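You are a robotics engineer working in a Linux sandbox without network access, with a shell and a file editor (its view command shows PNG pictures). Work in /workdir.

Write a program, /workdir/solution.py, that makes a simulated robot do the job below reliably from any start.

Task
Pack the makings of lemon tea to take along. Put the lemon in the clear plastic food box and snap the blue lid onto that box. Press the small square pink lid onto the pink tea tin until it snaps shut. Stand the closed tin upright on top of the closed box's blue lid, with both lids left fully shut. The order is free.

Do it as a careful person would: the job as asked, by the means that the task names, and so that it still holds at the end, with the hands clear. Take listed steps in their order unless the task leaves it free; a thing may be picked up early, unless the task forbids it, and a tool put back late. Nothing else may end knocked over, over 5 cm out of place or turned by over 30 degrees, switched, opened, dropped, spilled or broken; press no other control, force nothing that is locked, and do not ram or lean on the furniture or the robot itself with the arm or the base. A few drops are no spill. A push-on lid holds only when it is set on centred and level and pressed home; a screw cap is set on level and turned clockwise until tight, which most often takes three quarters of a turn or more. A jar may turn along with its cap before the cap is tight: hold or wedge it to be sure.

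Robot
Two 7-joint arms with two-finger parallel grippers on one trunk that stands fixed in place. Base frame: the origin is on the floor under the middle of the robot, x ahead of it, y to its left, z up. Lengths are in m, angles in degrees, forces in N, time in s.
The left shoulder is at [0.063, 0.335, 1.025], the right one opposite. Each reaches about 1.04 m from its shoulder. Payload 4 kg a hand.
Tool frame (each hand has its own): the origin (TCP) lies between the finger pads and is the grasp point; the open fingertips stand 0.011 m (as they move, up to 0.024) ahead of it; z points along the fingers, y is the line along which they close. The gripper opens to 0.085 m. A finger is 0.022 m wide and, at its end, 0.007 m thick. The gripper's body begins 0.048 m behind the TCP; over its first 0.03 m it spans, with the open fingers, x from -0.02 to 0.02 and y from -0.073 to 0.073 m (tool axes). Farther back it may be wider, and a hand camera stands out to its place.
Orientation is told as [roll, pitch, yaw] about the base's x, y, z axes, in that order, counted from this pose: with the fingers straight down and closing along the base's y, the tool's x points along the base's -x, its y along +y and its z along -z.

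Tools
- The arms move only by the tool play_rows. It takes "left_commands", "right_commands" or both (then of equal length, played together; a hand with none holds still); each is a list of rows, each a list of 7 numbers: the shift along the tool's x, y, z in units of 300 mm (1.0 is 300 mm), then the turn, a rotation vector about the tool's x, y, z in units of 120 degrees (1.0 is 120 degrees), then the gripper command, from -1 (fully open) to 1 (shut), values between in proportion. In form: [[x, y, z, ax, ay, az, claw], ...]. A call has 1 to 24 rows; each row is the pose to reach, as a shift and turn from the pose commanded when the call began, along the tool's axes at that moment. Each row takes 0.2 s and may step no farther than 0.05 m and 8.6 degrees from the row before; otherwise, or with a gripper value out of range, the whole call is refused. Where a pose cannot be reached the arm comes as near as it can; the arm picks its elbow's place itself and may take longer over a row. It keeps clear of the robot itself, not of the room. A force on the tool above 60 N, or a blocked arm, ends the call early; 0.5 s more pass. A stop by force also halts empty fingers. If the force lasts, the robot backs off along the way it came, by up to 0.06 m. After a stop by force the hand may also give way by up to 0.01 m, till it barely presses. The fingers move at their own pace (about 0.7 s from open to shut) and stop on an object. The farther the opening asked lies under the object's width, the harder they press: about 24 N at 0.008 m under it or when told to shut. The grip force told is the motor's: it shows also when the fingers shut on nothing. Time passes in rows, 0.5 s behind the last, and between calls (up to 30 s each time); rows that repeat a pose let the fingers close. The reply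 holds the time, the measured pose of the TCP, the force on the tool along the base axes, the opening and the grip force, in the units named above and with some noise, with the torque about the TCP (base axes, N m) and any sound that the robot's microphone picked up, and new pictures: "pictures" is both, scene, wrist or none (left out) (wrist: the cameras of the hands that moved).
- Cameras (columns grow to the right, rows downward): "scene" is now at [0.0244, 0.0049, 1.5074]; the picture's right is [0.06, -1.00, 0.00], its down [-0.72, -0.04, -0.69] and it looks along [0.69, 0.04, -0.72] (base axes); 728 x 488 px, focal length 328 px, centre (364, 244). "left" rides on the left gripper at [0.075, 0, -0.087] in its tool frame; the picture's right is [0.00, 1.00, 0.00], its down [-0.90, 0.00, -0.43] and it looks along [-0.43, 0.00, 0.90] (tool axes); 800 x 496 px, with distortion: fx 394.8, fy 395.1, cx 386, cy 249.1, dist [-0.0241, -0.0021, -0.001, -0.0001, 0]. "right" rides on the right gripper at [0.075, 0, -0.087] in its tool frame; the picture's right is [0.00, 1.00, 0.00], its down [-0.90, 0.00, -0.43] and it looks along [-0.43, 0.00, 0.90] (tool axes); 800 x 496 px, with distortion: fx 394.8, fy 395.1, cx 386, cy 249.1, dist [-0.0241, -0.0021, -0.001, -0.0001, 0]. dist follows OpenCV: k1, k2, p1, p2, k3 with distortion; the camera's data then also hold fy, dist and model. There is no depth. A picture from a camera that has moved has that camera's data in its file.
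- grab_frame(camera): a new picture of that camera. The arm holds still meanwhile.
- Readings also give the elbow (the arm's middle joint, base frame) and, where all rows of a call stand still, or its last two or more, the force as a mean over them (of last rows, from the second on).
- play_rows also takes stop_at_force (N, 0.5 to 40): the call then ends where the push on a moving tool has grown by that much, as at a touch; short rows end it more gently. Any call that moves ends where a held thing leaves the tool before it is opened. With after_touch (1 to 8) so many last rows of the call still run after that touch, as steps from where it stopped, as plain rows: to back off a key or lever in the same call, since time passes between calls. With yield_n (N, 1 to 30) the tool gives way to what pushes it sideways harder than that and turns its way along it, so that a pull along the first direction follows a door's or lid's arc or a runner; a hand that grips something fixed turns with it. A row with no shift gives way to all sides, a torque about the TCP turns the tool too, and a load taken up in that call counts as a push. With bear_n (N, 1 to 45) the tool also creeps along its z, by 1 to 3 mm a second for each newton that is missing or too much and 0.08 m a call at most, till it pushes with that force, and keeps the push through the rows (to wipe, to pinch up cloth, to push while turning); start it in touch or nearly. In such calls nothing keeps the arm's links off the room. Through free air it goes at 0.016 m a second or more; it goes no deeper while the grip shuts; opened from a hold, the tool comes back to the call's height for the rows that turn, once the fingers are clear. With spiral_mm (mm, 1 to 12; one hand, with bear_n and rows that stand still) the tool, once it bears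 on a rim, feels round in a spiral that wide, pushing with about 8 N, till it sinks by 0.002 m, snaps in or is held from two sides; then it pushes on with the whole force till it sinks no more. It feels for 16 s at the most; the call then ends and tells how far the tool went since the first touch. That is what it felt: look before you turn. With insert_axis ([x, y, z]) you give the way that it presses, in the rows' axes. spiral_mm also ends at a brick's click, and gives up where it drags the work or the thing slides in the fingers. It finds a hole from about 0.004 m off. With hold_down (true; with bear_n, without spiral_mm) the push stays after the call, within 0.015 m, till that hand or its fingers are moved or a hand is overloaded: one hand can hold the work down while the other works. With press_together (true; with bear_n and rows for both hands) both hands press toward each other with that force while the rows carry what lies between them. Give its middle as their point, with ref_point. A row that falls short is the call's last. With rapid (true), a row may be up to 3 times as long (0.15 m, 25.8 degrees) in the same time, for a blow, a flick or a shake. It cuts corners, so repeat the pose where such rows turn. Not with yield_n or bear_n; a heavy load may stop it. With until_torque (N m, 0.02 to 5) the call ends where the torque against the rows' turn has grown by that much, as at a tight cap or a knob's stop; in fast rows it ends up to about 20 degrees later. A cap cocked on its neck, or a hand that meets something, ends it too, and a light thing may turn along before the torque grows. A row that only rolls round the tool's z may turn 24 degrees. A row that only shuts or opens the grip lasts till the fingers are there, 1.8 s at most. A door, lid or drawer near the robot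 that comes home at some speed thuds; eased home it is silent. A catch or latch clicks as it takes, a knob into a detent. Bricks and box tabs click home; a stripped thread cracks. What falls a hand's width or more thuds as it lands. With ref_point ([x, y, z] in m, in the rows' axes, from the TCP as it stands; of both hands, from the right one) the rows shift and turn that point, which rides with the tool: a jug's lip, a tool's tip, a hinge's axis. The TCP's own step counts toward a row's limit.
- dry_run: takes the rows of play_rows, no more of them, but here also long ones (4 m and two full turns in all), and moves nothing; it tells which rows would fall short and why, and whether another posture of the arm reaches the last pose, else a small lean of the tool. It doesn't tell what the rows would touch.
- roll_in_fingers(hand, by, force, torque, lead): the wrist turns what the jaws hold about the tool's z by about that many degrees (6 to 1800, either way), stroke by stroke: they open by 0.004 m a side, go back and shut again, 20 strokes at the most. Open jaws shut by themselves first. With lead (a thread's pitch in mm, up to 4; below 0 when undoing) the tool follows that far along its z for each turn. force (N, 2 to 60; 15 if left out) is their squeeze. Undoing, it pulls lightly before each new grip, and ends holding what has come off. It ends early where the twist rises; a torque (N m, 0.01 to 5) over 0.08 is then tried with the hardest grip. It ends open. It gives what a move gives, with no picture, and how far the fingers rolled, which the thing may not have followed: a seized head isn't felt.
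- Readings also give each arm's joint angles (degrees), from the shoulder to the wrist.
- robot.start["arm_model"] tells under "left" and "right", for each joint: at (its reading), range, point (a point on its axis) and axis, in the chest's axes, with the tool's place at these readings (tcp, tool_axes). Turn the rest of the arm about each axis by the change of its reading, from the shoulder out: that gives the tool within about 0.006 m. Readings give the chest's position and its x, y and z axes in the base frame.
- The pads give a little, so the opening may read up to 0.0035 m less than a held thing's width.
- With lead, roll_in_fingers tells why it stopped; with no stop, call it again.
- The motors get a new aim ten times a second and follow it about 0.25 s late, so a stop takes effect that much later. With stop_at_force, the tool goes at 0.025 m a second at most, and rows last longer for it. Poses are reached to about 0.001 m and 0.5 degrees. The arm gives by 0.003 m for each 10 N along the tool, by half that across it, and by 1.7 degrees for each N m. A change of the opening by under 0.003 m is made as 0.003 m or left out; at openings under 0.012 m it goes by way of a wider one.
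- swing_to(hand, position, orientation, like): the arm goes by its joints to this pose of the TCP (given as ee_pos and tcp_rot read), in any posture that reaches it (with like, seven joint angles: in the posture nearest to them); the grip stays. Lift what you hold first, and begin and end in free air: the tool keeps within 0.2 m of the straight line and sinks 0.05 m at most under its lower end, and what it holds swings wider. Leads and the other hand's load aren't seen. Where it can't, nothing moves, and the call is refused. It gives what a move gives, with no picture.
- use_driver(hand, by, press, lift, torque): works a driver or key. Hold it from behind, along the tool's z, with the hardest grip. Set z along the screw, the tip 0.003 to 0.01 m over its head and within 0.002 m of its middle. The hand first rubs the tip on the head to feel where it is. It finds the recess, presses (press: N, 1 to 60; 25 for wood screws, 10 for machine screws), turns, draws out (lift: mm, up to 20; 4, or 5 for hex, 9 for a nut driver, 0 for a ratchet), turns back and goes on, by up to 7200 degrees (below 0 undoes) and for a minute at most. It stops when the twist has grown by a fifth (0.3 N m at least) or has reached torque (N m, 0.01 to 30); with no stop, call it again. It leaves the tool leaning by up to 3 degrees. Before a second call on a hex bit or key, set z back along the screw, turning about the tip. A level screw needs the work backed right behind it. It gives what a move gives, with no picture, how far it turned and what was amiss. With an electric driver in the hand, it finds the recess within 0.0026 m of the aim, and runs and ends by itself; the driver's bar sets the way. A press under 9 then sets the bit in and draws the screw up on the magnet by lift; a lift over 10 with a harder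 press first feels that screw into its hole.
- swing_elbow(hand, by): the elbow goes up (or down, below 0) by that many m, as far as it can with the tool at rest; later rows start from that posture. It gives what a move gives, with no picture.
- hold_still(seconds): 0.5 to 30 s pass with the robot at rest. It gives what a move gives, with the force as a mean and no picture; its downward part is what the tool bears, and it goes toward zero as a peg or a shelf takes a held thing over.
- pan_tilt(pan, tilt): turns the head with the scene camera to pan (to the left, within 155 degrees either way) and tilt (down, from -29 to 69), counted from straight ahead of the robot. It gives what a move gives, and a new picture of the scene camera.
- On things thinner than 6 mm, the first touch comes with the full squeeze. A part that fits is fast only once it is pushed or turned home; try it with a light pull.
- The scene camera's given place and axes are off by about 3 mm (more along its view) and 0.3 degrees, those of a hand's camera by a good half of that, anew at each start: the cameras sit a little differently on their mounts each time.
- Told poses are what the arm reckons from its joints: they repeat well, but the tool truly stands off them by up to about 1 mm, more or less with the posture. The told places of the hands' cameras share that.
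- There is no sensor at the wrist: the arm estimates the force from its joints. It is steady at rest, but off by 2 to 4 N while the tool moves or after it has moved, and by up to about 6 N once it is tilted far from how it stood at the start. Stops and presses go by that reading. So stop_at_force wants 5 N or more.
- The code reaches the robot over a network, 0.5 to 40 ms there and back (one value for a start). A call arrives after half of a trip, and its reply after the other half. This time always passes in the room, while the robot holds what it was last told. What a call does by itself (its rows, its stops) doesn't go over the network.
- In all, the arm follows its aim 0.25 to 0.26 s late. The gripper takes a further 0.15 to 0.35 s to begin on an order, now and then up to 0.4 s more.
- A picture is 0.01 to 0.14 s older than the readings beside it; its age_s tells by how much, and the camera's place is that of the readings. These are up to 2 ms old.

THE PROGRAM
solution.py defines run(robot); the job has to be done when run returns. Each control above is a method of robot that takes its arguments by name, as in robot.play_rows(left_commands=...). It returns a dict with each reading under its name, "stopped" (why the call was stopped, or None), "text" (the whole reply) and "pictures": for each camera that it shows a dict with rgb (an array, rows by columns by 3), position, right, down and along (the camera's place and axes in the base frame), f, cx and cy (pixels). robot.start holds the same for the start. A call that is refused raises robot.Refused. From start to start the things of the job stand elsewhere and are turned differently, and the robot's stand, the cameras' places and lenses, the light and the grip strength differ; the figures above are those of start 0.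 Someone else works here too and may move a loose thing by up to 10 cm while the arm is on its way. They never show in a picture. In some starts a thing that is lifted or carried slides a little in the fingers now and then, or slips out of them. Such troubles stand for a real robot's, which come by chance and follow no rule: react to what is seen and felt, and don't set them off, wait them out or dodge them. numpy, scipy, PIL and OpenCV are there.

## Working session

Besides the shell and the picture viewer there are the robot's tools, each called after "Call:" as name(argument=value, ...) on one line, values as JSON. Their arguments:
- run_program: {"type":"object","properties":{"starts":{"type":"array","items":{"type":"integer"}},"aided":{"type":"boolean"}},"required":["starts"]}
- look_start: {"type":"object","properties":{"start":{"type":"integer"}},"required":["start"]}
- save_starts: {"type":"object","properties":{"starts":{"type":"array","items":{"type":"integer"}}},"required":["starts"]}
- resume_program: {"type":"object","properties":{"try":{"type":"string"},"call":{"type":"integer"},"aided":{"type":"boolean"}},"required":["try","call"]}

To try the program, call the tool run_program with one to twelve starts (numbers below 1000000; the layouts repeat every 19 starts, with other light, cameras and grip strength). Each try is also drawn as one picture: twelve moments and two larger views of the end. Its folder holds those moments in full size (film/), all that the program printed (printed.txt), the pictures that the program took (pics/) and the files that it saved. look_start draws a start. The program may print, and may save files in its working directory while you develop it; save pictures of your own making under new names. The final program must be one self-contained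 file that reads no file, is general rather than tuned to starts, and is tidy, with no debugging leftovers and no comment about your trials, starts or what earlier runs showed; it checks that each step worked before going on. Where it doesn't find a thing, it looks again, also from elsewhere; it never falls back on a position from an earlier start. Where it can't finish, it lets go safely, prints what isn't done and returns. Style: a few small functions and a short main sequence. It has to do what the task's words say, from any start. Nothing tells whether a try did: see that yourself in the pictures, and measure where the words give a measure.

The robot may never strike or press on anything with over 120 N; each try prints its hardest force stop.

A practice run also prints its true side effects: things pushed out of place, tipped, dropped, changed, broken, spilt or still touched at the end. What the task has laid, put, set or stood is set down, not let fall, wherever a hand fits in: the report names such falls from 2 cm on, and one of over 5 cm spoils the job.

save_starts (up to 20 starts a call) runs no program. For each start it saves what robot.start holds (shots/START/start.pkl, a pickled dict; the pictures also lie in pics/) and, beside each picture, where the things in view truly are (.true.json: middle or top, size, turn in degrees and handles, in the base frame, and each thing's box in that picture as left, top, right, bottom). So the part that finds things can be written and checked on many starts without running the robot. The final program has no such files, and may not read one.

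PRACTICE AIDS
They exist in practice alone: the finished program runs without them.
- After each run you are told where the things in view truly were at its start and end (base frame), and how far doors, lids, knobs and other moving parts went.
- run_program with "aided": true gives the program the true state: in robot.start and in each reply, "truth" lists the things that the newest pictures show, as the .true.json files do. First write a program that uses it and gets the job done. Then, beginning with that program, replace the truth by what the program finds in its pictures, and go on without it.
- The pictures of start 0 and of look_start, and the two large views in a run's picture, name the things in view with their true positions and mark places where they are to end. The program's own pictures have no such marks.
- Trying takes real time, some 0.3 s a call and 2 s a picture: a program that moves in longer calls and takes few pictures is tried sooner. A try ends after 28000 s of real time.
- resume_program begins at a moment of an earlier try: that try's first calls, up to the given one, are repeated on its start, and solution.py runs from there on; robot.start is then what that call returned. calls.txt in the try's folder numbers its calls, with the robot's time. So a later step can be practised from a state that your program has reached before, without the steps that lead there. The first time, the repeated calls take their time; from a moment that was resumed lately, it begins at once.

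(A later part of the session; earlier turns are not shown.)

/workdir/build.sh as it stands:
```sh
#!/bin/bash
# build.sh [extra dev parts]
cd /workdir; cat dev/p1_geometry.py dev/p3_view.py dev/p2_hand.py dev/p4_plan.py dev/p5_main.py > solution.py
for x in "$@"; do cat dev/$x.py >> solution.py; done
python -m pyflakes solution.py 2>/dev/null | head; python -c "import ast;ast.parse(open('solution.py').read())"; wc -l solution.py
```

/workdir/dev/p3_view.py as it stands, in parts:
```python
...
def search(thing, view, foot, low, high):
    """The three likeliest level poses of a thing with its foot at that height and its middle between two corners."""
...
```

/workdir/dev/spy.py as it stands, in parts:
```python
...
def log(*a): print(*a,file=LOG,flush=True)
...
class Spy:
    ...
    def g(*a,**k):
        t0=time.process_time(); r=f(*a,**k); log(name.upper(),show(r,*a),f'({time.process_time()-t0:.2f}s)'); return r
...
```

Call:
run_program(starts=[40001,40002,40003,40004,40005,40006,40007,40008,40009,40010,40011,40012])

```text
start 40001: the program ran to its end; ended at 238 s after 113 calls; force stops 0; side effects: none; picture: runs/031_start40001/film.png
truly, at the start (base frame, m): lemon middle [0.633, 0.398, 0.788], turned 162.0 degrees; food box top [0.708, -0.012, 0.764], turned 74.0 degrees; food box middle [0.708, -0.012, 0.791], turned 74.0 degrees; tea tin middle [0.712, 0.192, 0.816], turned -132.0 degrees; lid middle [0.67, -0.3, 0.768], turned -90.0 degrees; lid middle [0.65, 0.3, 0.769], turned -90.0 degrees; tongs middle [0.853, -0.326, 0.775], turned -88.0 degrees
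truly, at the end (base frame, m): food box middle [0.711, -0.01, 0.791], turned 74.0 degrees; tea tin middle [0.711, -0.009, 0.882], turned -122.0 degrees; lid middle [0.711, -0.01, 0.821], turned -107.0 degrees
Done: the tin is shut
Done: the lemon is in the box
Done: the box is shut
Done: the tin stands on the box

start 40002: the program ran to its end; ended at 229 s after 114 calls; force stops 0; side effects: none; picture: runs/031_start40002/film.png
truly, at the start (base frame, m): lemon middle [0.812, 0.35, 0.788], turned -105.0 degrees; food box top [0.677, -0.073, 0.764], turned -71.0 degrees; food box middle [0.677, -0.073, 0.791], turned -71.0 degrees; tea tin middle [0.825, 0.074, 0.816], turned -7.0 degrees; lid middle [0.72, -0.3, 0.768], turned -90.0 degrees
truly, at the end (base frame, m): food box middle [0.678, -0.073, 0.791], turned -71.0 degrees; tea tin middle [0.678, -0.073, 0.882], turned -41.0 degrees; lid middle [0.678, -0.073, 0.821], turned -71.0 degrees
Done: the tin is shut
Done: the lemon is in the box
Done: the box is shut
Done: the tin stands on the box

start 40003: the program ran to its end; ended at 230 s after 113 calls; force stops 0; side effects: none; picture: runs/031_start40003/film.png
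truly, at the start (base frame, m): lemon middle [0.799, 0.369, 0.788], turned -110.0 degrees; food box top [0.746, -0.05, 0.764], turned 86.0 degrees; food box middle [0.746, -0.05, 0.791], turned 86.0 degrees; tea tin middle [0.748, 0.17, 0.816], turned 87.0 degrees; lid middle [0.72, -0.3, 0.768], turned -90.0 degrees
truly, at the end (base frame, m): food box middle [0.747, -0.048, 0.791], turned 85.0 degrees; tea tin middle [0.745, -0.046, 0.882], turned 55.0 degrees; lid middle [0.747, -0.048, 0.821], turned -95.0 degrees
Done: the tin is shut
Done: the lemon is in the box
Done: the box is shut
Done: the tin stands on the box

start 40004: the program ran to its end; ended at 228 s after 113 calls; force stops 0; side effects: none; picture: runs/031_start40004/film.png
truly, at the start (base frame, m): lemon middle [0.81, 0.144, 0.788], turned 170.0 degrees; food box top [0.726, -0.062, 0.764], turned 162.0 degrees; food box middle [0.726, -0.062, 0.791], turned 162.0 degrees; tea tin middle [0.669, 0.145, 0.816], turned -72.0 degrees; lid middle [0.72, -0.35, 0.768], turned -90.0 degrees; lid middle [0.7, 0.25, 0.769], turned -90.0 degrees
truly, at the end (base frame, m): food box middle [0.729, -0.06, 0.791], turned 162.0 degrees; tea tin middle [0.729, -0.06, 0.882], turned -123.0 degrees; lid middle [0.729, -0.06, 0.821], turned -18.0 degrees
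Done: the tin is shut
Done: the lemon is in the box
Done: the box is shut
Done: the tin stands on the box

start 40005: the program ran to its end; ended at 245 s after 121 calls; force stops 0; side effects: none; picture: runs/031_start40005/film.png
truly, at the start (base frame, m): lemon middle [0.79, 0.406, 0.788], turned -164.0 degrees; food box top [0.821, -0.04, 0.764], turned -87.0 degrees; food box middle [0.821, -0.04, 0.791], turned -87.0 degrees; tea tin middle [0.784, 0.131, 0.816], turned 13.0 degrees; lid middle [0.77, -0.3, 0.768], turned -90.0 degrees
truly, at the end (base frame, m): food box middle [0.82, -0.037, 0.791], turned -87.0 degrees; tea tin middle [0.818, -0.036, 0.882], turned -27.0 degrees; lid middle [0.82, -0.037, 0.821], turned -87.0 degrees
Done: the tin is shut
Done: the lemon is in the box
Done: the box is shut
Done: the tin stands on the box

start 40006: the program ran to its end; ended at 233 s after 114 calls; force stops 0; side effects: none; picture: runs/031_start40006/film.png
truly, at the start (base frame, m): lemon middle [0.804, 0.531, 0.788], turned -65.0 degrees; food box top [0.677, 0.043, 0.764], turned -94.0 degrees; food box middle [0.677, 0.043, 0.791], turned -94.0 degrees; tea tin middle [0.715, 0.222, 0.816], turned 96.0 degrees; lid middle [0.72, -0.25, 0.768], turned -90.0 degrees; lid middle [0.7, 0.35, 0.769], turned -90.0 degrees
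truly, at the end (base frame, m): food box middle [0.679, 0.045, 0.791], turned -94.0 degrees; tea tin middle [0.679, 0.046, 0.882], turned 71.0 degrees; lid middle [0.679, 0.045, 0.821], turned -94.0 degrees
Done: the tin is shut
Done: the lemon is in the box
Done: the box is shut
Done: the tin stands on the box

start 40007: the program ran to its end; ended at 227 s after 111 calls; force stops 0; side effects: none; picture: runs/031_start40007/film.png
truly, at the start (base frame, m): lemon middle [0.808, 0.132, 0.788], turned -157.0 degrees; food box top [0.728, -0.115, 0.764], turned -69.0 degrees; food box middle [0.728, -0.115, 0.791], turned -69.0 degrees; tea tin middle [0.616, 0.067, 0.816], turned -48.0 degrees; lid middle [0.72, -0.35, 0.768], turned -90.0 degrees; lid middle [0.7, 0.25, 0.769], turned -90.0 degrees
truly, at the end (base frame, m): food box middle [0.728, -0.113, 0.791], turned -69.0 degrees; tea tin middle [0.727, -0.112, 0.882], turned -69.0 degrees; lid middle [0.728, -0.113, 0.821], turned -69.0 degrees
Done: the tin is shut
Done: the lemon is in the box
Done: the box is shut
Done: the tin stands on the box

start 40008: the program ran to its end; ended at 266 s after 128 calls; force stops 0; side effects: none; picture: runs/031_start40008/film.png
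truly, at the start (base frame, m): lemon middle [0.759, 0.445, 0.788], turned -88.0 degrees; food box top [0.675, -0.117, 0.764], turned 19.0 degrees; food box middle [0.675, -0.117, 0.791], turned 19.0 degrees; tea tin middle [0.707, 0.068, 0.816], turned -72.0 degrees; lid middle [0.72, -0.35, 0.768], turned -90.0 degrees; lid middle [0.7, 0.25, 0.769], turned -90.0 degrees
truly, at the end (base frame, m): food box middle [0.675, -0.114, 0.791], turned 19.0 degrees; tea tin middle [0.676, -0.115, 0.882], turned -71.0 degrees; lid middle [0.675, -0.114, 0.821], turned 19.0 degrees
Setback: the blue lid slipped out of the fingers
Done: the tin is shut
Done: the lemon is in the box
Done: the box is shut
Done: the tin stands on the box

start 40009: the program ran to its end; ended at 317 s after 153 calls; force stops 0; side effects: none; picture: runs/031_start40009/film.png
truly, at the start (base frame, m): lemon middle [0.786, 0.355, 0.788], turned -82.0 degrees; food box top [0.686, -0.02, 0.764], turned 39.0 degrees; food box middle [0.686, -0.02, 0.791], turned 39.0 degrees; tea tin middle [0.649, 0.194, 0.816], turned -101.0 degrees; lid middle [0.67, -0.3, 0.768], turned -90.0 degrees
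truly, at the end (base frame, m): food box middle [0.689, -0.018, 0.791], turned 39.0 degrees; tea tin middle [0.687, -0.018, 0.882], turned -126.0 degrees; lid middle [0.689, -0.018, 0.821], turned -141.0 degrees
Setback: the blue lid slipped out of the fingers
Setback: the blue lid slipped out of the fingers
Setback: the blue lid slipped out of the fingers
Done: the tin is shut
Done: the lemon is in the box
Done: the box is shut
Done: the tin stands on the box

start 40010: the program ran to its end; ended at 225 s after 113 calls; force stops 0; side effects: none; picture: runs/031_start40010/film.png
truly, at the start (base frame, m): lemon middle [0.793, 0.36, 0.788], turned -178.0 degrees; food box top [0.718, -0.074, 0.764], turned 98.0 degrees; food box middle [0.718, -0.074, 0.791], turned 98.0 degrees; tea tin middle [0.818, 0.176, 0.816], turned -88.0 degrees; lid middle [0.72, -0.35, 0.768], turned -90.0 degrees
truly, at the end (base frame, m): food box middle [0.721, -0.072, 0.791], turned 98.0 degrees; tea tin middle [0.722, -0.07, 0.882], turned -126.0 degrees; lid middle [0.721, -0.072, 0.821], turned -82.0 degrees
Done: the tin is shut
Done: the lemon is in the box
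Done: the box is shut
Done: the tin stands on the box

start 40011: the program ran to its end; ended at 235 s after 115 calls; force stops 0; side effects: none; picture: runs/031_start40011/film.png
truly, at the start (base frame, m): lemon middle [0.85, 0.239, 0.788], turned -59.0 degrees; food box top [0.787, -0.112, 0.764], turned -141.0 degrees; food box middle [0.787, -0.112, 0.791], turned -141.0 degrees; tea tin middle [0.704, 0.069, 0.816], turned 116.0 degrees; lid middle [0.77, -0.35, 0.768], turned -90.0 degrees
truly, at the end (base frame, m): food box middle [0.789, -0.111, 0.791], turned -141.0 degrees; tea tin middle [0.787, -0.109, 0.882], turned 114.0 degrees; lid middle [0.789, -0.111, 0.821], turned -141.0 degrees
Done: the tin is shut
Done: the lemon is in the box
Done: the box is shut
Done: the tin stands on the box

start 40012: the program ran to its end; ended at 228 s after 112 calls; force stops 0; side effects: none; picture: runs/031_start40012/film.png
truly, at the start (base frame, m): lemon middle [0.791, 0.45, 0.788], turned 134.0 degrees; food box top [0.657, -0.023, 0.764], turned -178.0 degrees; food box middle [0.657, -0.023, 0.791], turned -178.0 degrees; tea tin middle [0.653, 0.111, 0.816], turned 85.0 degrees; lid middle [0.72, -0.3, 0.768], turned -90.0 degrees
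truly, at the end (base frame, m): food box middle [0.656, -0.021, 0.791], turned -178.0 degrees; tea tin middle [0.656, -0.022, 0.882], turned 62.0 degrees; lid middle [0.656, -0.021, 0.821], turned 2.0 degrees
Done: the tin is shut
Done: the lemon is in the box
Done: the box is shut
Done: the tin stands on the box
```

```bash
cd /workdir; grep -vE "^   e|grab_frame|FINGERS" runs/031_start40009/log.txt | grep -B9 "SETBACK" | sed 's/ J \[.*//' | cut -c1-170; grep -vE "^   e|grab_frame|FINGERS" runs/031_start40009/log.txt | grep -A12 "TRACK blue" | tail -13 | sed 's/ J \[.*//' | cut -c1-170
```

```text
LOCATE blue lid [0.6681, -0.2998, 0.76] yaw 90.1 tilt 0.0 1.00/1.00 (0.15s)
IS_SEATED blue lid False [-0.1897, -0.2065, -0.054] yaw 50.7 tilt 0.0 (0.00s)
CHOOSE_GRIP blue lid right [0.6682, -0.3938, 0.7965] yaw 0.1 tilt 0.0 (0.02s)
  66 t148.3 r n7 [0.6681, -0.3937, 0.8374] [-0.1, -0.1, 179.8] F [2.6, -0.6, 1.1] op 0.0352
TRACK blue lid True 0.60/0.60 [0.6681, -0.3005, 0.76] yaw 90.1 tilt 0.0 d [ 0.1 -0.7  0. ]
  68 t151.4 r n10 [0.6682, -0.3946, 0.7969] [-0.1, 0.0, 179.8] F [4.5, -2.0, 0.5] op 0.0352
  69 t152.5 r n1 [0.6683, -0.3944, 0.7973] [-0.1, 0.0, 179.8] F [4.1, -1.4, 1.4] op 0.012
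LOOKOUT [0.03 0.03 0.  ] [0.5] (0.11s)
  70 t153.9 r n13 [0.6674, -0.391, 0.8961] [0.0, 0.0, 179.3] F [1.7, 1.0, 0.8] op 0.0 stopped in row 4 (right hand): the held thing left the tool; the commanded pose is n
SETBACK the blue lid slipped out of the fingers
--
LOCATE blue lid [0.6686, -0.304, 0.76] yaw 89.8 tilt 0.0 1.00/1.00 (0.15s)
IS_SEATED blue lid False [-0.1916, -0.2103, -0.054] yaw 50.6 tilt 0.0 (0.00s)
CHOOSE_GRIP blue lid right [0.6683, -0.398, 0.7965] yaw -0.2 tilt 0.0 (0.02s)
  80 t178.5 r n7 [0.6683, -0.3984, 0.8367] [0.0, 0.0, 179.9] F [1.4, -0.1, 3.3] op 0.0352
TRACK blue lid True 0.59/0.59 [0.6688, -0.3046, 0.76] yaw 89.8 tilt 0.0 d [ 0.2 -0.7  0. ]
  82 t181.6 r n10 [0.6688, -0.3984, 0.7965] [0.0, 0.0, 179.9] F [0.8, 0.3, -1.0] op 0.0352
  83 t182.9 r n1 [0.6688, -0.3987, 0.7974] [0.0, 0.1, 179.8] F [0.4, 1.0, 3.4] op 0.012
LOOKOUT [0.03 0.03 0.  ] [0.5] (0.10s)
  84 t184.5 r n13 [0.6657, -0.3575, 0.8977] [0.0, 0.3, 174.0] F [1.9, 0.7, 0.5] op 0.0 stopped in row 5 (right hand): the held thing left the tool; the commanded pose is 
SETBACK the blue lid slipped out of the fingers
--
LOCATE blue lid [0.666, -0.3042, 0.76] yaw 90.0 tilt 0.0 1.00/1.00 (0.15s)
IS_SEATED blue lid False [-0.1938, -0.2088, -0.054] yaw 50.7 tilt 0.0 (0.00s)
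CHOOSE_GRIP blue lid right [0.666, -0.3982, 0.7965] yaw -0.0 tilt 0.0 (0.02s)
  94 t209.1 r n7 [0.6656, -0.398, 0.8362] [0.0, -0.1, 179.9] F [2.0, 0.8, 0.5] op 0.0352
TRACK blue lid True 0.59/0.59 [0.6662, -0.3049, 0.76] yaw 90.0 tilt 0.0 d [ 0.2 -0.7  0. ]
  96 t212.0 r n9 [0.6663, -0.3988, 0.7962] [0.0, -0.1, 179.9] F [1.2, 1.6, 1.1] op 0.0352
  97 t213.1 r n1 [0.6662, -0.3993, 0.7973] [0.0, 0.0, 179.9] F [0.7, 0.1, 5.1] op 0.012
LOOKOUT [0.03 0.03 0.  ] [0.5] (0.11s)
  98 t214.3 r n13 [0.6658, -0.3989, 0.8897] [0.0, -0.1, 179.9] F [1.1, 0.5, 1.6] op 0.0 stopped in row 3 (right hand): the held thing left the tool; the commanded pose is
SETBACK the blue lid slipped out of the fingers
TRACK blue lid True 0.60/0.60 [0.6659, -0.3073, 0.76] yaw 90.6 tilt 0.0 d [ 0.3 -0.8  0. ]
  110 t241.9 r n10 [0.6675, -0.4016, 0.7964] [-0.2, 0.1, -179.4] F [2.9, 1.0, -0.4] op 0.0352
  111 t243.0 r n1 [0.6674, -0.4015, 0.7975] [-0.1, 0.2, -179.4] F [3.4, 0.6, 0.9] op 0.012
LOOKOUT [0.03 0.03 0.  ] [0.5] (0.10s)
  112 t246.2 r n13 [0.6421, -0.049, 0.8969] [0.1, -0.1, 129.4] F [1.1, -0.3, -1.4] op 0.012
HELD blue lid 0.34/0.37 [ 1.  -1.6 -0.3] [-0.3  0.2 -0.1] [0.7154, 0.0094, 0.859] yaw 39.3 tilt 0.3
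LOCATE food box [0.6849, -0.0199, 0.76] yaw 39.0 tilt 0.0 0.23/0.32 (0.23s)
TRACK food box True 0.25/0.33 [0.685, -0.02, 0.76] yaw 38.9 tilt 0.0 d [ 0.7 -0.1  0. ]
  114 t248.3 r n4 [0.6111, -0.0788, 0.897] [0.1, -0.1, 129.5] F [1.0, 0.1, 1.0] op 0.012
  115 t249.7 r n4 [0.6021, -0.0772, 0.8772] [-2.9, 3.8, 129.0] F [1.9, 0.8, 0.9] op 0.012
HELD blue lid 0.35/0.37 [-0.1 -0.1  0. ] [-0.1 -0.   0.1] [0.6786, -0.0199, 0.8444] yaw 39.2 tilt 5.0
  117 t254.6 r n19 [0.614, -0.0788, 0.8543] [-0.2, -0.2, 129.2] F [2.7, 0.8, 0.9] op 0.012
  118 t256.4 r n6 [0.6131, -0.0778, 0.8511] [-0.4, -0.1, 129.1] F [1.6, -1.0, 3.5] op 0.012 stopped in row 6 (right hand): FORCE's line, as far along as the tool got
```

```bash
cd /workdir && cat > dev/slips.py <<'E'
import re,glob,sys,numpy as np,collections
C=collections.Counter(); rows=[]
for f in sorted(glob.glob('runs/0*/log.txt')):
    r=int(f[5:8])
    if r<int(sys.argv[1]) or r==21: continue
    L=[l for l in open(f) if not l.startswith(('   e','      TRUE'))]; cur=None; lid=None
    for i,l in enumerate(L):
        m=re.match(r'CHOOSE_GRIP (\w+ ?\w*) (left|right) (\[.*\]) yaw (\S+) tilt (\S+)',l)
        if m: g=(m[1],np.array(eval(m[3])),float(m[5])); cur=None
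        m=re.match(r'TRACK (blue lid|pink lid|lemon|closed tin) True \S+ (\[.*?\]) yaw (\S+) tilt (\S+)',l)
        if m:
            d=(g[1]-eval(m[2]))[:2]; a=np.radians(float(m[3])); kind=m[1]+(' end' if abs(d@[np.cos(a),np.sin(a)])>.06 else ' side')*(m[1]=='blue lid')
            cur=[kind,g[2],0,None]; C[kind]+=1
        m=re.match(r'  \d+ t(\S+)',l)
        if m and cur:
            cur[2]+=1; t=float(m[1]); last=l
            if cur[2]==2: cur[3]=t
        if 'SETBACK' in l and 'slipped' in l:
            rw=re.search(r'n(\d+) .*?(stopped in row (\d+)|$)',last)
            rows.append((cur[0],f[5:-8],'pitch',cur[1],'call',cur[2]-2,'row',rw[3],'/',rw[1],'dt',round(t-cur[3],1)))
print(C)
for r in sorted(rows): print(*r)
E
python dev/slips.py 12
```

```text
Counter({'lemon': 105, 'pink lid': 104, 'blue lid end': 95, 'closed tin': 94, 'blue lid side': 17})
blue lid end 012_start39 pitch 0.0 call 1 row 6 / 14 dt 1.9
blue lid end 012_start39 pitch 0.0 call 10 row 6 / 8 dt 23.3
blue lid end 014_start57 pitch 3.1 call 1 row 4 / 4 dt 1.3
blue lid end 029_start315 pitch 8.0 call 9 row 19 / 19 dt 24.8
blue lid end 029_start347 pitch 0.0 call 1 row 3 / 12 dt 1.2
blue lid end 029_start347 pitch 0.0 call 1 row 4 / 12 dt 1.2
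blue lid end 030_start315 pitch 8.0 call 6 row 20 / 20 dt 16.3
blue lid end 030_start316 pitch 15.0 call 1 row 4 / 11 dt 1.2
blue lid end 031_start40009 pitch 0.0 call 1 row 3 / 13 dt 1.2
blue lid end 031_start40009 pitch 0.0 call 1 row 4 / 13 dt 1.4
blue lid end 031_start40009 pitch 0.0 call 1 row 5 / 13 dt 1.6
blue lid side 012_start36 pitch 0.0 call 1 row 5 / 17 dt 1.4
blue lid side 031_start40008 pitch 8.0 call 1 row 17 / 19 dt 3.8
pink lid 013_start48 pitch 20.0 call 1 row 4 / 12 dt 1.9
pink lid 014_start52 pitch 0.0 call 3 row None / 3 dt 9.2
pink lid 030_start302 pitch 0.0 call 6 row 22 / 22 dt 15.3
pink lid 030_start316 pitch 0.0 call 4 row None / 5 dt 9.4
```

```bash
cd /workdir && python - <<'E'
import re,glob,numpy as np
for f in sorted(glob.glob('runs/0*/log.txt')):
    r=int(f[5:8])
    if r<12 or r==21: continue
    out=[];look=False
    for l in open(f):
        if l.startswith('LOOKOUT'): look=True
        m=re.match(r'HELD (\w+ \w+) \S+ \[(.*?)\] \[(.*?)\]',l)
        if m:
            d=np.array(m[2].split(),float); a=np.array(m[3].split(),float)
            if look and (np.linalg.norm(d)>3 or np.linalg.norm(a)>2.5): out.append(f'{m[1]} {d} {a}')
            look=False
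        if 'SETBACK' in l and 'slipped' in l: out.append('OUT '+l.split()[2])
    if out: print(f[5:-8],*out,sep=' | ')
E
grep -h -A3 "TRACK lemon" runs/031_start40009/log.txt runs/029_start347/log.txt | cut -c1-120 | head -0
for r in 031_start40009 029_start347 030_start347 031_start40010; do echo $r; grep -E "HELD" runs/$r/log.txt | cut -c1-80; done
```

```text
012_start36 | pink lid [-0.7  0.1 -3.6] [0.  0.1 0. ] | OUT blue
012_start39 | OUT blue | blue lid [-1.8 -0.8 -8.9] [0.4 5.5 0.4] | OUT blue
012_start8 | blue lid [ -2.5  -2.6 -11. ] [-0.5  6.7  1. ]
013_start43 | pink lid [ 0.7 -1.1 -6.1] [-0.  -0.8 -0. ] | blue lid [ 0.8 -1.1 -4.6] [0.1 2.9 0. ]
013_start45 | blue lid [ 0.9 -0.6 -3.8] [-0.6  2.3 -0.1]
013_start46 | blue lid [-0.6 -1.3 -5.4] [-0.7  3.2  0. ]
013_start48 | OUT pink | blue lid [ 0.2 -1.  -3.7] [0.3 2.2 0.1]
013_start49 | blue lid [ 1.2 -1.3 -5.7] [-0.9  3.3 -0.2]
013_start51 | blue lid [ 1.4 -0.8 -4.4] [ 3.8  0.2 -0.1]
014_start52 | pink lid [-0.3 -0.  -8.2] [ 0.5  0.  -0. ] | OUT pink
014_start54 | blue lid [-1.2 -0.2 -3.6] [-0.2  2.1  0.1]
014_start57 | pink lid [ 0.9 -0.6 -6.2] [-1.  0.  0.] | OUT blue
014_start60 | pink lid [ 0.1  0.  -3.5] [ 0.8  0.  -0. ] | blue lid [-0.8 -0.8 -4.3] [-0.4  2.6 -0.1]
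020_start105 | pink lid [ 0.6  0.1 -3.4] [ 0.  -0.7  0.1]
020_start112 | blue lid [ 0.6 -1.3 -4.3] [3.6 0.5 0.1]
020_start117 | pink lid [ 0.1 -0.  -7.2] [ 0.8  0.  -0. ]
020_start118 | pink lid [ 0.3 -0.1 -4. ] [ 0.  -0.9 -0. ] | blue lid [-0.8 -0.9 -4.2] [ 0.1  2.6 -0. ]
028_start208 | blue lid [-1.  -2.7 -8.1] [6.9 0.3 1. ]
028_start301 | blue lid [-2.5 -0.2 -9. ] [-1.3  5.3  0.2]
028_start302 | blue lid [-1.6 -1.4 -5.9] [ 0.4 -3.7  0.1]
029_start315 | pink lid [ 0.5  0.  -3. ] [-0.  -0.3 -0. ] | blue lid [-0.1 -0.7 -4.3] [-1.6  2.4 -0. ] | OUT blue
029_start316 | blue lid [ 1.1 -0.6 -3.5] [-0.1  2.1 -0.1]
029_start347 | OUT blue | OUT blue
030_start302 | OUT pink | blue lid [-1.3 -0.9 -2.7] [ 2.4 -0.1 -0.1]
030_start315 | OUT blue
030_start316 | pink lid [ 0.1 -0.1 -6.3] [ 0.  -0.4  0.2] | OUT pink | OUT blue | blue lid [ 1.6 -0.6 -4.6] [-0.2  2.8 -0.2] | blue lid [-0.9 -2.1 -7.6] [-1.9  4.4  1.1]
030_start347 | pink lid [ 0.3 -0.6 -5.3] [-0.  -1.4 -0. ] | blue lid [ 0.4 -1.3 -5. ] [ 0.   3.1 -0. ]
031_start40007 | closed tin [ 1.7  0.6 -5.1] [ 0.  -0.5  0.1]
031_start40008 | OUT blue
031_start40009 | OUT blue | OUT blue | OUT blue
031_start40011 | pink lid [ 0.7 -1.4 -6.5] [ 0.  -0.7 -0. ]
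031_start40009
HELD pink lid 0.72/0.77 [ 1.1 -0.3  0.2] [1. 0. 0.] [0.6493, 0.2838, 0.8979] yaw
HELD pink lid 0.61/0.78 [-0.2  0.1 -0.2] [-0.1 -0.  -0. ] [0.6443, 0.1995, 0.893
HELD pink lid 0.72/0.78 [ 0.  -0.  -0.1] [-0.1 -0.   0. ] [0.6491, 0.1924, 0.859
HELD blue lid 0.34/0.37 [ 1.  -1.6 -0.3] [-0.3  0.2 -0.1] [0.7154, 0.0094, 0.859
HELD blue lid 0.35/0.37 [-0.1 -0.1  0. ] [-0.1 -0.   0.1] [0.6786, -0.0199, 0.84
HELD blue lid 0.35/0.36 [0.2 0.  1.5] [ 0.  -0.9 -0. ] [0.6871, -0.0196, 0.8155]
HELD closed tin 0.55/0.56 [ 1.2 -1.   0.1] [-0.1 -0.  -0. ] [0.7175, 0.101, 0.85
029_start347
HELD pink lid 0.80/0.81 [ 0.  -0.3 -0.6] [-0.   0.5 -0. ] [0.7447, 0.2072, 0.897
HELD pink lid 0.80/0.81 [0.1 0.1 0.1] [-0.   0.1 -0. ] [0.799, 0.1477, 0.8944] y
HELD pink lid 0.79/0.81 [-0.1 -0.  -0.2] [-0.  0.  0.] [0.8068, 0.146, 0.8591] y
HELD blue lid 0.34/0.34 [ 0.3 -0.3 -0.4] [0.4 0.3 0.2] [0.6281, -0.047, 0.8592] 
HELD blue lid 0.34/0.34 [ 0.1 -0.1 -0.1] [ 0.2  0.1 -0. ] [0.654, -0.0821, 0.844
HELD blue lid 0.35/0.35 [-0.1  0.  -0.1] [-0.5 -0.   0.1] [0.6599, -0.0755, 0.81
HELD closed tin 0.53/0.53 [-0.5 -0.1 -0. ] [0.3 0.  0.1] [0.6603, 0.0759, 0.8556
030_start347
HELD pink lid 0.88/0.89 [ 0.3 -0.6 -5.3] [-0.  -1.4 -0. ] [0.7454, 0.2066, 0.892
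HELD pink lid 0.88/0.88 [ 0.  -0.1  0. ] [-0.  -0.8 -0.1] [0.7448, 0.2059, 0.938
HELD pink lid 0.86/0.88 [-0.1  0.   0. ] [-0.  -0.4  0. ] [0.715, 0.1762, 0.9779
HELD pink lid 0.86/0.88 [ 0.   0.1 -0.1] [ 0.  -0.2  0. ] [0.7991, 0.1478, 0.892
HELD pink lid 0.87/0.88 [ 0.  -0.   0.1] [-0.  -0.3  0. ] [0.8069, 0.1455, 0.859
HELD blue lid 0.37/0.41 [ 0.4 -1.3 -5. ] [ 0.   3.1 -0. ] [0.6577, 0.0434, 0.887
HELD blue lid 0.36/0.41 [-0.1 -0.1 -0.2] [0.2 0.1 0.1] [0.6576, 0.0745, 0.9007] 
HELD blue lid 0.36/0.41 [-0.   0.   0.1] [-0.2 -0.   0. ] [0.6576, 0.0743, 0.941
HELD blue lid 0.40/0.42 [ 0.3 -0.4 -3. ] [-0.3  1.8 -0.1] [0.654, -0.0807, 0.841
HELD blue lid 0.41/0.42 [0.  0.  0.1] [-0.1 -0.1 -0. ] [0.6589, -0.0749, 0.8151]
HELD closed tin 0.52/0.54 [-0.3 -0.2  0.2] [0.2 0.  0.1] [0.6591, 0.0789, 0.8566
HELD closed tin 0.54/0.54 [ 0.1 -0.1 -0.3] [-0.  0.  0.] [0.6607, 0.0779, 0.8958
HELD closed tin 0.53/0.54 [-0.3  0.1  0.1] [0.1 0.  0. ] [0.6601, 0.0778, 0.936]
031_start40010
HELD pink lid 0.78/0.79 [ 0.3 -0.1  1. ] [ 0.   0.2 -0. ] [0.7595, 0.2363, 0.899
HELD pink lid 0.68/0.79 [-0.2 -0.  -0.4] [0.  0.3 0. ] [0.8138, 0.1808, 0.8931] 
HELD pink lid 0.76/0.79 [0.1 0.  0.2] [-0.   0.1 -0. ] [0.8208, 0.1757, 0.8601] 
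HELD blue lid 0.39/0.40 [-1.6 -0.5 -1. ] [-0.8  0.5  0.1] [0.6868, -0.042, 0.859
HELD blue lid 0.40/0.41 [ 0. -0.  0.] [-0.1 -0.   0. ] [0.715, -0.0767, 0.8446] 
HELD blue lid 0.40/0.41 [0.  0.  0.2] [-0.2 -0.1  0. ] [0.721, -0.0711, 0.8139] 
HELD closed tin 0.50/0.51 [ 0.  -0.2  0.7] [-0.   0.1  0.1] [0.7518, 0.0812, 0.8
```

```bash
cd /workdir && python - <<'E'
import re,glob,numpy as np
R=[]
for f in sorted(glob.glob('runs/0*/log.txt')):
    r=int(f[5:8])
    if r<20 or r in(21,25): continue
    on=False; ops=[]
    for l in open(f):
        if l.startswith('TRACK lemon'): on=True; ops=[]
        m=re.match(r'  \d+ t\S+ . n\d+ \[.*?, .*?, (\S+)\].* op (\S+)',l)
        if m and on:
            ops.append((float(m[2]),float(m[1])))
            if len(ops)>2 and ops[-1][0]>.065:
                on=False; R.append((round((ops[1][0]-min(o[0] for o in ops[1:-1]))*1000,1),ops[1][0],round((ops[-2][1]-ops[1][1])*1000,1),f[5:-8]))
print(len(R)); print(sorted(R)[-8:]); print(sorted(R,key=lambda r:r[1])[:5]); print(sorted(R,key=lambda r:r[2])[-8:], sorted(R,key=lambda r:r[2])[:3])
E
grep -vE "^   e|grab_frame|FINGERS|^  [0-9]" runs/031_start40005/log.txt | grep -E "IS_SEATED|TRACK|SETB" | cut -c1-120
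```

```text
58
[(0.6, 0.0541, 3.3, '028_start307'), (0.6, 0.0543, 1.4, '020_start112'), (0.6, 0.0553, 6.6, '028_start208'), (0.8, 0.0536, 3.6, '029_start347'), (0.8, 0.0544, 0.9, '020_start114'), (1.1, 0.0543, 2.4, '028_start304'), (1.1, 0.0547, 4.6, '029_start315'), (1.3, 0.0541, 4.7, '031_start40006')]
[(0.3, 0.0536, 2.4, '028_start209'), (0.8, 0.0536, 3.6, '029_start347'), (0.4, 0.0536, 4.7, '030_start347'), (0.3, 0.0539, 3.7, '028_start309'), (0.3, 0.0539, 3.1, '029_start309')]
[(1.1, 0.0547, 4.6, '029_start315'), (0.4, 0.0536, 4.7, '030_start347'), (1.3, 0.0541, 4.7, '031_start40006'), (0.5, 0.0541, 5.1, '030_start302'), (0.0, 0.0548, 5.2, '031_start40011'), (0.0, 0.0557, 6.6, '020_start118'), (0.6, 0.0553, 6.6, '028_start208'), (0.0, 0.0556, 6.7, '020_start113')] [(0.0, 0.0548, -0.2, '029_start311'), (0.8, 0.0544, 0.9, '020_start114'), (0.6, 0.0543, 1.4, '020_start112')]
IS_SEATED pink lid False [0.0041, 0.172, -0.099] yaw -12.8 tilt 0.0 (0.00s)
TRACK pink lid True 1.00/1.00 [0.7487, 0.2996, 0.76] yaw 0.3 tilt 0.0 d [-0.2  0.2  0. ]
TRACK tea tin True 0.85/0.85 [0.7831, 0.1298, 0.76] yaw 13.1 tilt 0.0 d [-0.1 -1.   0. ]
IS_SEATED pink lid True [0.002, -0.0012, 0.0007] yaw -0.1 tilt 0.2 (0.00s)
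IS_SEATED pink lid True [0.0009, -0.0011, 0.0] yaw -0.4 tilt 0.0 (0.00s)
IS_SEATED lemon False [0.4436, 0.0075, -0.004] yaw -79.0 tilt 0.0 (0.00s)
TRACK lemon True 0.91/1.00 [0.7858, 0.4044, 0.76] yaw 16.1 tilt 0.0 d [0.3 0.2 0. ]
TRACK food box True 0.62/0.66 [0.82, -0.0401, 0.76] yaw 93.5 tilt 0.0 d [ 1.8 -1.8  0. ]
IS_SEATED lemon True [0.0003, -0.0009, 0.0] yaw -91.7 tilt 0.0 (0.00s)
IS_SEATED blue lid False [-0.2563, 0.0659, -0.054] yaw -3.5 tilt 0.0 (0.00s)
TRACK blue lid True 0.53/0.53 [0.7681, -0.3005, 0.76] yaw 89.9 tilt 0.0 d [-0.  -1.2  0. ]
TRACK food box True 0.41/0.44 [0.8196, -0.0404, 0.76] yaw 93.2 tilt 0.0 d [ 0.6 -0.8  0. ]
IS_SEATED blue lid False [0.0025, -0.0026, 0.0049] yaw 0.3 tilt 1.4 (0.00s)
TRACK food box True 0.34/0.34 [0.8198, -0.0376, 0.76] yaw 93.4 tilt 0.0 d [0.5 2.4 0. ]
IS_SEATED blue lid True [0.0016, -0.0011, 0.0017] yaw -0.4 tilt 1.5 (0.00s)
IS_SEATED blue lid True [0.0022, 0.0017, 0.0] yaw -0.6 tilt 0.0 (0.00s)
IS_SEATED closed tin False [0.1662, 0.0269, -0.066] yaw -80.1 tilt 0.0 (0.00s)
TRACK closed tin True 1.00/1.00 [0.7846, 0.1293, 0.76] yaw 12.5 tilt 0.0 d [ 0.3 -0.   0. ]
TRACK closed box True 0.74/0.74 [0.8192, -0.0362, 0.76] yaw 92.8 tilt 0.0 d [ 0.6 -0.7  0. ]
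IS_SEATED closed tin True [-0.0002, 0.0015, 0.0] yaw -29.0 tilt 0.0 (0.00s)
```

```bash
cd /workdir && python - <<'E'
from dev.ed import *
sub(M,'tries=7','tries=10')
E
./build.sh spy
```

```text
1000 solution.py
```

Call:
run_program(starts=[40013,40014,40015,40016,40017,40018,40019,512345,612346,712347,812348,912349])

```text
start 40013: the program ran to its end; ended at 246 s after 120 calls; force stops 0; side effects: none; picture: runs/032_start40013/film.png
truly, at the start (base frame, m): lemon middle [0.66, 0.448, 0.788], turned -97.0 degrees; food box top [0.658, 0.021, 0.764], turned 4.0 degrees; food box middle [0.658, 0.021, 0.791], turned 4.0 degrees; tea tin middle [0.774, 0.194, 0.816], turned -136.0 degrees; lid middle [0.72, -0.3, 0.768], turned -90.0 degrees; lid middle [0.7, 0.3, 0.769], turned -90.0 degrees
truly, at the end (base frame, m): food box middle [0.662, 0.023, 0.791], turned 5.0 degrees; tea tin middle [0.662, 0.023, 0.882], turned -116.0 degrees; lid middle [0.662, 0.023, 0.821], turned 5.0 degrees
Done: the tin is shut
Done: the lemon is in the box
Done: the box is shut
Done: the tin stands on the box

start 40014: the program ran to its end; ended at 227 s after 113 calls; force stops 0; side effects: none; picture: runs/032_start40014/film.png
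truly, at the start (base frame, m): lemon middle [0.775, 0.527, 0.788], turned 41.0 degrees; food box top [0.739, 0.035, 0.764], turned 136.0 degrees; food box middle [0.739, 0.035, 0.791], turned 136.0 degrees; tea tin middle [0.665, 0.242, 0.816], turned 57.0 degrees; lid middle [0.77, -0.25, 0.768], turned -90.0 degrees; lid middle [0.75, 0.35, 0.769], turned -90.0 degrees
truly, at the end (base frame, m): food box middle [0.74, 0.036, 0.791], turned 136.0 degrees; tea tin middle [0.739, 0.036, 0.882], turned 61.0 degrees; lid middle [0.74, 0.036, 0.821], turned -44.0 degrees
Done: the tin is shut
Done: the lemon is in the box
Done: the box is shut
Done: the tin stands on the box

start 40015: the program ran to its end; ended at 251 s after 128 calls; force stops 0; side effects: none; picture: runs/032_start40015/film.png
truly, at the start (base frame, m): lemon middle [0.825, 0.49, 0.788], turned -120.0 degrees; food box top [0.659, 0.016, 0.764], turned 30.0 degrees; food box middle [0.659, 0.016, 0.791], turned 30.0 degrees; tea tin middle [0.731, 0.216, 0.816], turned 148.0 degrees; lid middle [0.72, -0.25, 0.768], turned -90.0 degrees
truly, at the end (base frame, m): food box middle [0.662, 0.024, 0.791], turned 29.0 degrees; tea tin middle [0.662, 0.025, 0.882], turned 149.0 degrees; lid middle [0.662, 0.024, 0.821], turned -151.0 degrees
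Done: the tin is shut
Done: the lemon is in the box
Done: the box is shut
Done: the tin stands on the box

start 40016: the program ran to its end; ended at 232 s after 113 calls; force stops 0; side effects: none; picture: runs/032_start40016/film.png
truly, at the start (base frame, m): lemon middle [0.838, 0.41, 0.788], turned -2.0 degrees; food box top [0.707, -0.117, 0.764], turned 143.0 degrees; food box middle [0.707, -0.117, 0.791], turned 143.0 degrees; tea tin middle [0.86, 0.114, 0.816], turned 53.0 degrees; lid middle [0.77, -0.35, 0.768], turned -90.0 degrees; lid middle [0.75, 0.25, 0.769], turned -90.0 degrees
truly, at the end (base frame, m): lemon middle [0.697, -0.119, 0.792], turned -85.0 degrees; food box middle [0.71, -0.118, 0.791], turned 143.0 degrees; tea tin middle [0.71, -0.117, 0.882], turned 52.0 degrees; lid middle [0.71, -0.118, 0.821], turned -37.0 degrees
Done: the tin is shut
Done: the lemon is in the box
Done: the box is shut
Done: the tin stands on the box

start 40017: the program ran to its end; ended at 234 s after 112 calls; force stops 0; side effects: none; picture: runs/032_start40017/film.png
truly, at the start (base frame, m): lemon middle [0.828, 0.506, 0.788], turned 97.0 degrees; food box top [0.703, -0.026, 0.764], turned -118.0 degrees; food box middle [0.703, -0.026, 0.791], turned -118.0 degrees; tea tin middle [0.72, 0.189, 0.816], turned -100.0 degrees; lid middle [0.72, -0.3, 0.768], turned -90.0 degrees
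truly, at the end (base frame, m): food box middle [0.705, -0.026, 0.791], turned -118.0 degrees; tea tin middle [0.705, -0.024, 0.882], turned -118.0 degrees; lid middle [0.705, -0.026, 0.821], turned -118.0 degrees
Done: the tin is shut
Done: the lemon is in the box
Done: the box is shut
Done: the tin stands on the box

start 40018: the program ran to its end; ended at 228 s after 112 calls; force stops 0; side effects: none; picture: runs/032_start40018/film.png
truly, at the start (base frame, m): lemon middle [0.86, 0.276, 0.788], turned -147.0 degrees; food box top [0.729, -0.084, 0.764], turned 17.0 degrees; food box middle [0.729, -0.084, 0.791], turned 17.0 degrees; tea tin middle [0.677, 0.104, 0.816], turned -100.0 degrees; lid middle [0.77, -0.3, 0.768], turned -90.0 degrees; lid middle [0.75, 0.3, 0.769], turned -90.0 degrees
truly, at the end (base frame, m): food box middle [0.73, -0.082, 0.791], turned 18.0 degrees; tea tin middle [0.73, -0.081, 0.882], turned -117.0 degrees; lid middle [0.73, -0.082, 0.821], turned -162.0 degrees
Done: the tin is shut
Done: the lemon is in the box
Done: the box is shut
Done: the tin stands on the box

start 40019: the program ran to its end; ended at 234 s after 113 calls; force stops 0; side effects: none; picture: runs/032_start40019/film.png
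truly, at the start (base frame, m): lemon middle [0.835, 0.46, 0.788], turned 133.0 degrees; food box top [0.658, -0.077, 0.764], turned -90.0 degrees; food box middle [0.658, -0.077, 0.791], turned -90.0 degrees; tea tin middle [0.806, 0.146, 0.816], turned -147.0 degrees; lid middle [0.72, -0.3, 0.768], turned -90.0 degrees
truly, at the end (base frame, m): food box middle [0.661, -0.074, 0.791], turned -90.0 degrees; tea tin middle [0.661, -0.073, 0.882], turned -121.0 degrees; lid middle [0.661, -0.074, 0.821], turned -91.0 degrees
Done: the tin is shut
Done: the lemon is in the box
Done: the box is shut
Done: the tin stands on the box

start 512345: the program ran to its end; ended at 233 s after 113 calls; force stops 0; side effects: none; picture: runs/032_start512345/film.png
truly, at the start (base frame, m): lemon middle [0.79, 0.406, 0.788], turned -164.0 degrees; food box top [0.821, -0.04, 0.764], turned -87.0 degrees; food box middle [0.821, -0.04, 0.791], turned -87.0 degrees; tea tin middle [0.784, 0.131, 0.816], turned 13.0 degrees; lid middle [0.77, -0.3, 0.768], turned -90.0 degrees
truly, at the end (base frame, m): food box middle [0.824, -0.038, 0.791], turned -86.0 degrees; tea tin middle [0.825, -0.036, 0.882], turned -26.0 degrees; lid middle [0.824, -0.038, 0.821], turned -86.0 degrees
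Done: the tin is shut
Done: the lemon is in the box
Done: the box is shut
Done: the tin stands on the box

start 612346: the program ran to its end; ended at 234 s after 113 calls; force stops 0; side effects: none; picture: runs/032_start612346/film.png
truly, at the start (base frame, m): lemon middle [0.786, 0.355, 0.788], turned -82.0 degrees; food box top [0.686, -0.02, 0.764], turned 39.0 degrees; food box middle [0.686, -0.02, 0.791], turned 39.0 degrees; tea tin middle [0.649, 0.194, 0.816], turned -101.0 degrees; lid middle [0.67, -0.3, 0.768], turned -90.0 degrees; lid middle [0.65, 0.3, 0.769], turned -90.0 degrees
truly, at the end (base frame, m): food box middle [0.687, -0.02, 0.791], turned 39.0 degrees; tea tin middle [0.688, -0.019, 0.882], turned -125.0 degrees; lid middle [0.687, -0.02, 0.821], turned -141.0 degrees
Done: the tin is shut
Done: the lemon is in the box
Done: the box is shut
Done: the tin stands on the box

start 712347: the program ran to its end; ended at 234 s after 113 calls; force stops 0; side effects: none; picture: runs/032_start712347/film.png
truly, at the start (base frame, m): lemon middle [0.66, 0.448, 0.788], turned -97.0 degrees; food box top [0.658, 0.021, 0.764], turned 4.0 degrees; food box middle [0.658, 0.021, 0.791], turned 4.0 degrees; tea tin middle [0.774, 0.194, 0.816], turned -136.0 degrees; lid middle [0.72, -0.3, 0.768], turned -90.0 degrees; lid middle [0.7, 0.3, 0.769], turned -90.0 degrees
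truly, at the end (base frame, m): food box middle [0.66, 0.024, 0.791], turned 4.0 degrees; tea tin middle [0.662, 0.025, 0.882], turned -116.0 degrees; lid middle [0.66, 0.024, 0.821], turned 4.0 degrees
Done: the tin is shut
Done: the lemon is in the box
Done: the box is shut
Done: the tin stands on the box

start 812348: the program ran to its end; ended at 234 s after 115 calls; force stops 0; side effects: none; picture: runs/032_start812348/film.png
truly, at the start (base frame, m): lemon middle [0.828, 0.506, 0.788], turned 97.0 degrees; food box top [0.703, -0.026, 0.764], turned -118.0 degrees; food box middle [0.703, -0.026, 0.791], turned -118.0 degrees; tea tin middle [0.72, 0.189, 0.816], turned -100.0 degrees; lid middle [0.72, -0.3, 0.768], turned -90.0 degrees
truly, at the end (base frame, m): food box middle [0.706, -0.025, 0.791], turned -118.0 degrees; tea tin middle [0.707, -0.023, 0.882], turned -118.0 degrees; lid middle [0.706, -0.025, 0.821], turned -118.0 degrees
Done: the tin is shut
Done: the lemon is in the box
Done: the box is shut
Done: the tin stands on the box

start 912349: the program ran to its end; ended at 225 s after 113 calls; force stops 0; side effects: none; picture: runs/032_start912349/film.png
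truly, at the start (base frame, m): lemon middle [0.812, 0.35, 0.788], turned -105.0 degrees; food box top [0.677, -0.073, 0.764], turned -71.0 degrees; food box middle [0.677, -0.073, 0.791], turned -71.0 degrees; tea tin middle [0.825, 0.074, 0.816], turned -7.0 degrees; lid middle [0.72, -0.3, 0.768], turned -90.0 degrees
truly, at the end (base frame, m): food box middle [0.677, -0.07, 0.791], turned -71.0 degrees; tea tin middle [0.679, -0.069, 0.882], turned -26.0 degrees; lid middle [0.677, -0.07, 0.821], turned -71.0 degrees
Done: the tin is shut
Done: the lemon is in the box
Done: the box is shut
Done: the tin stands on the box
```

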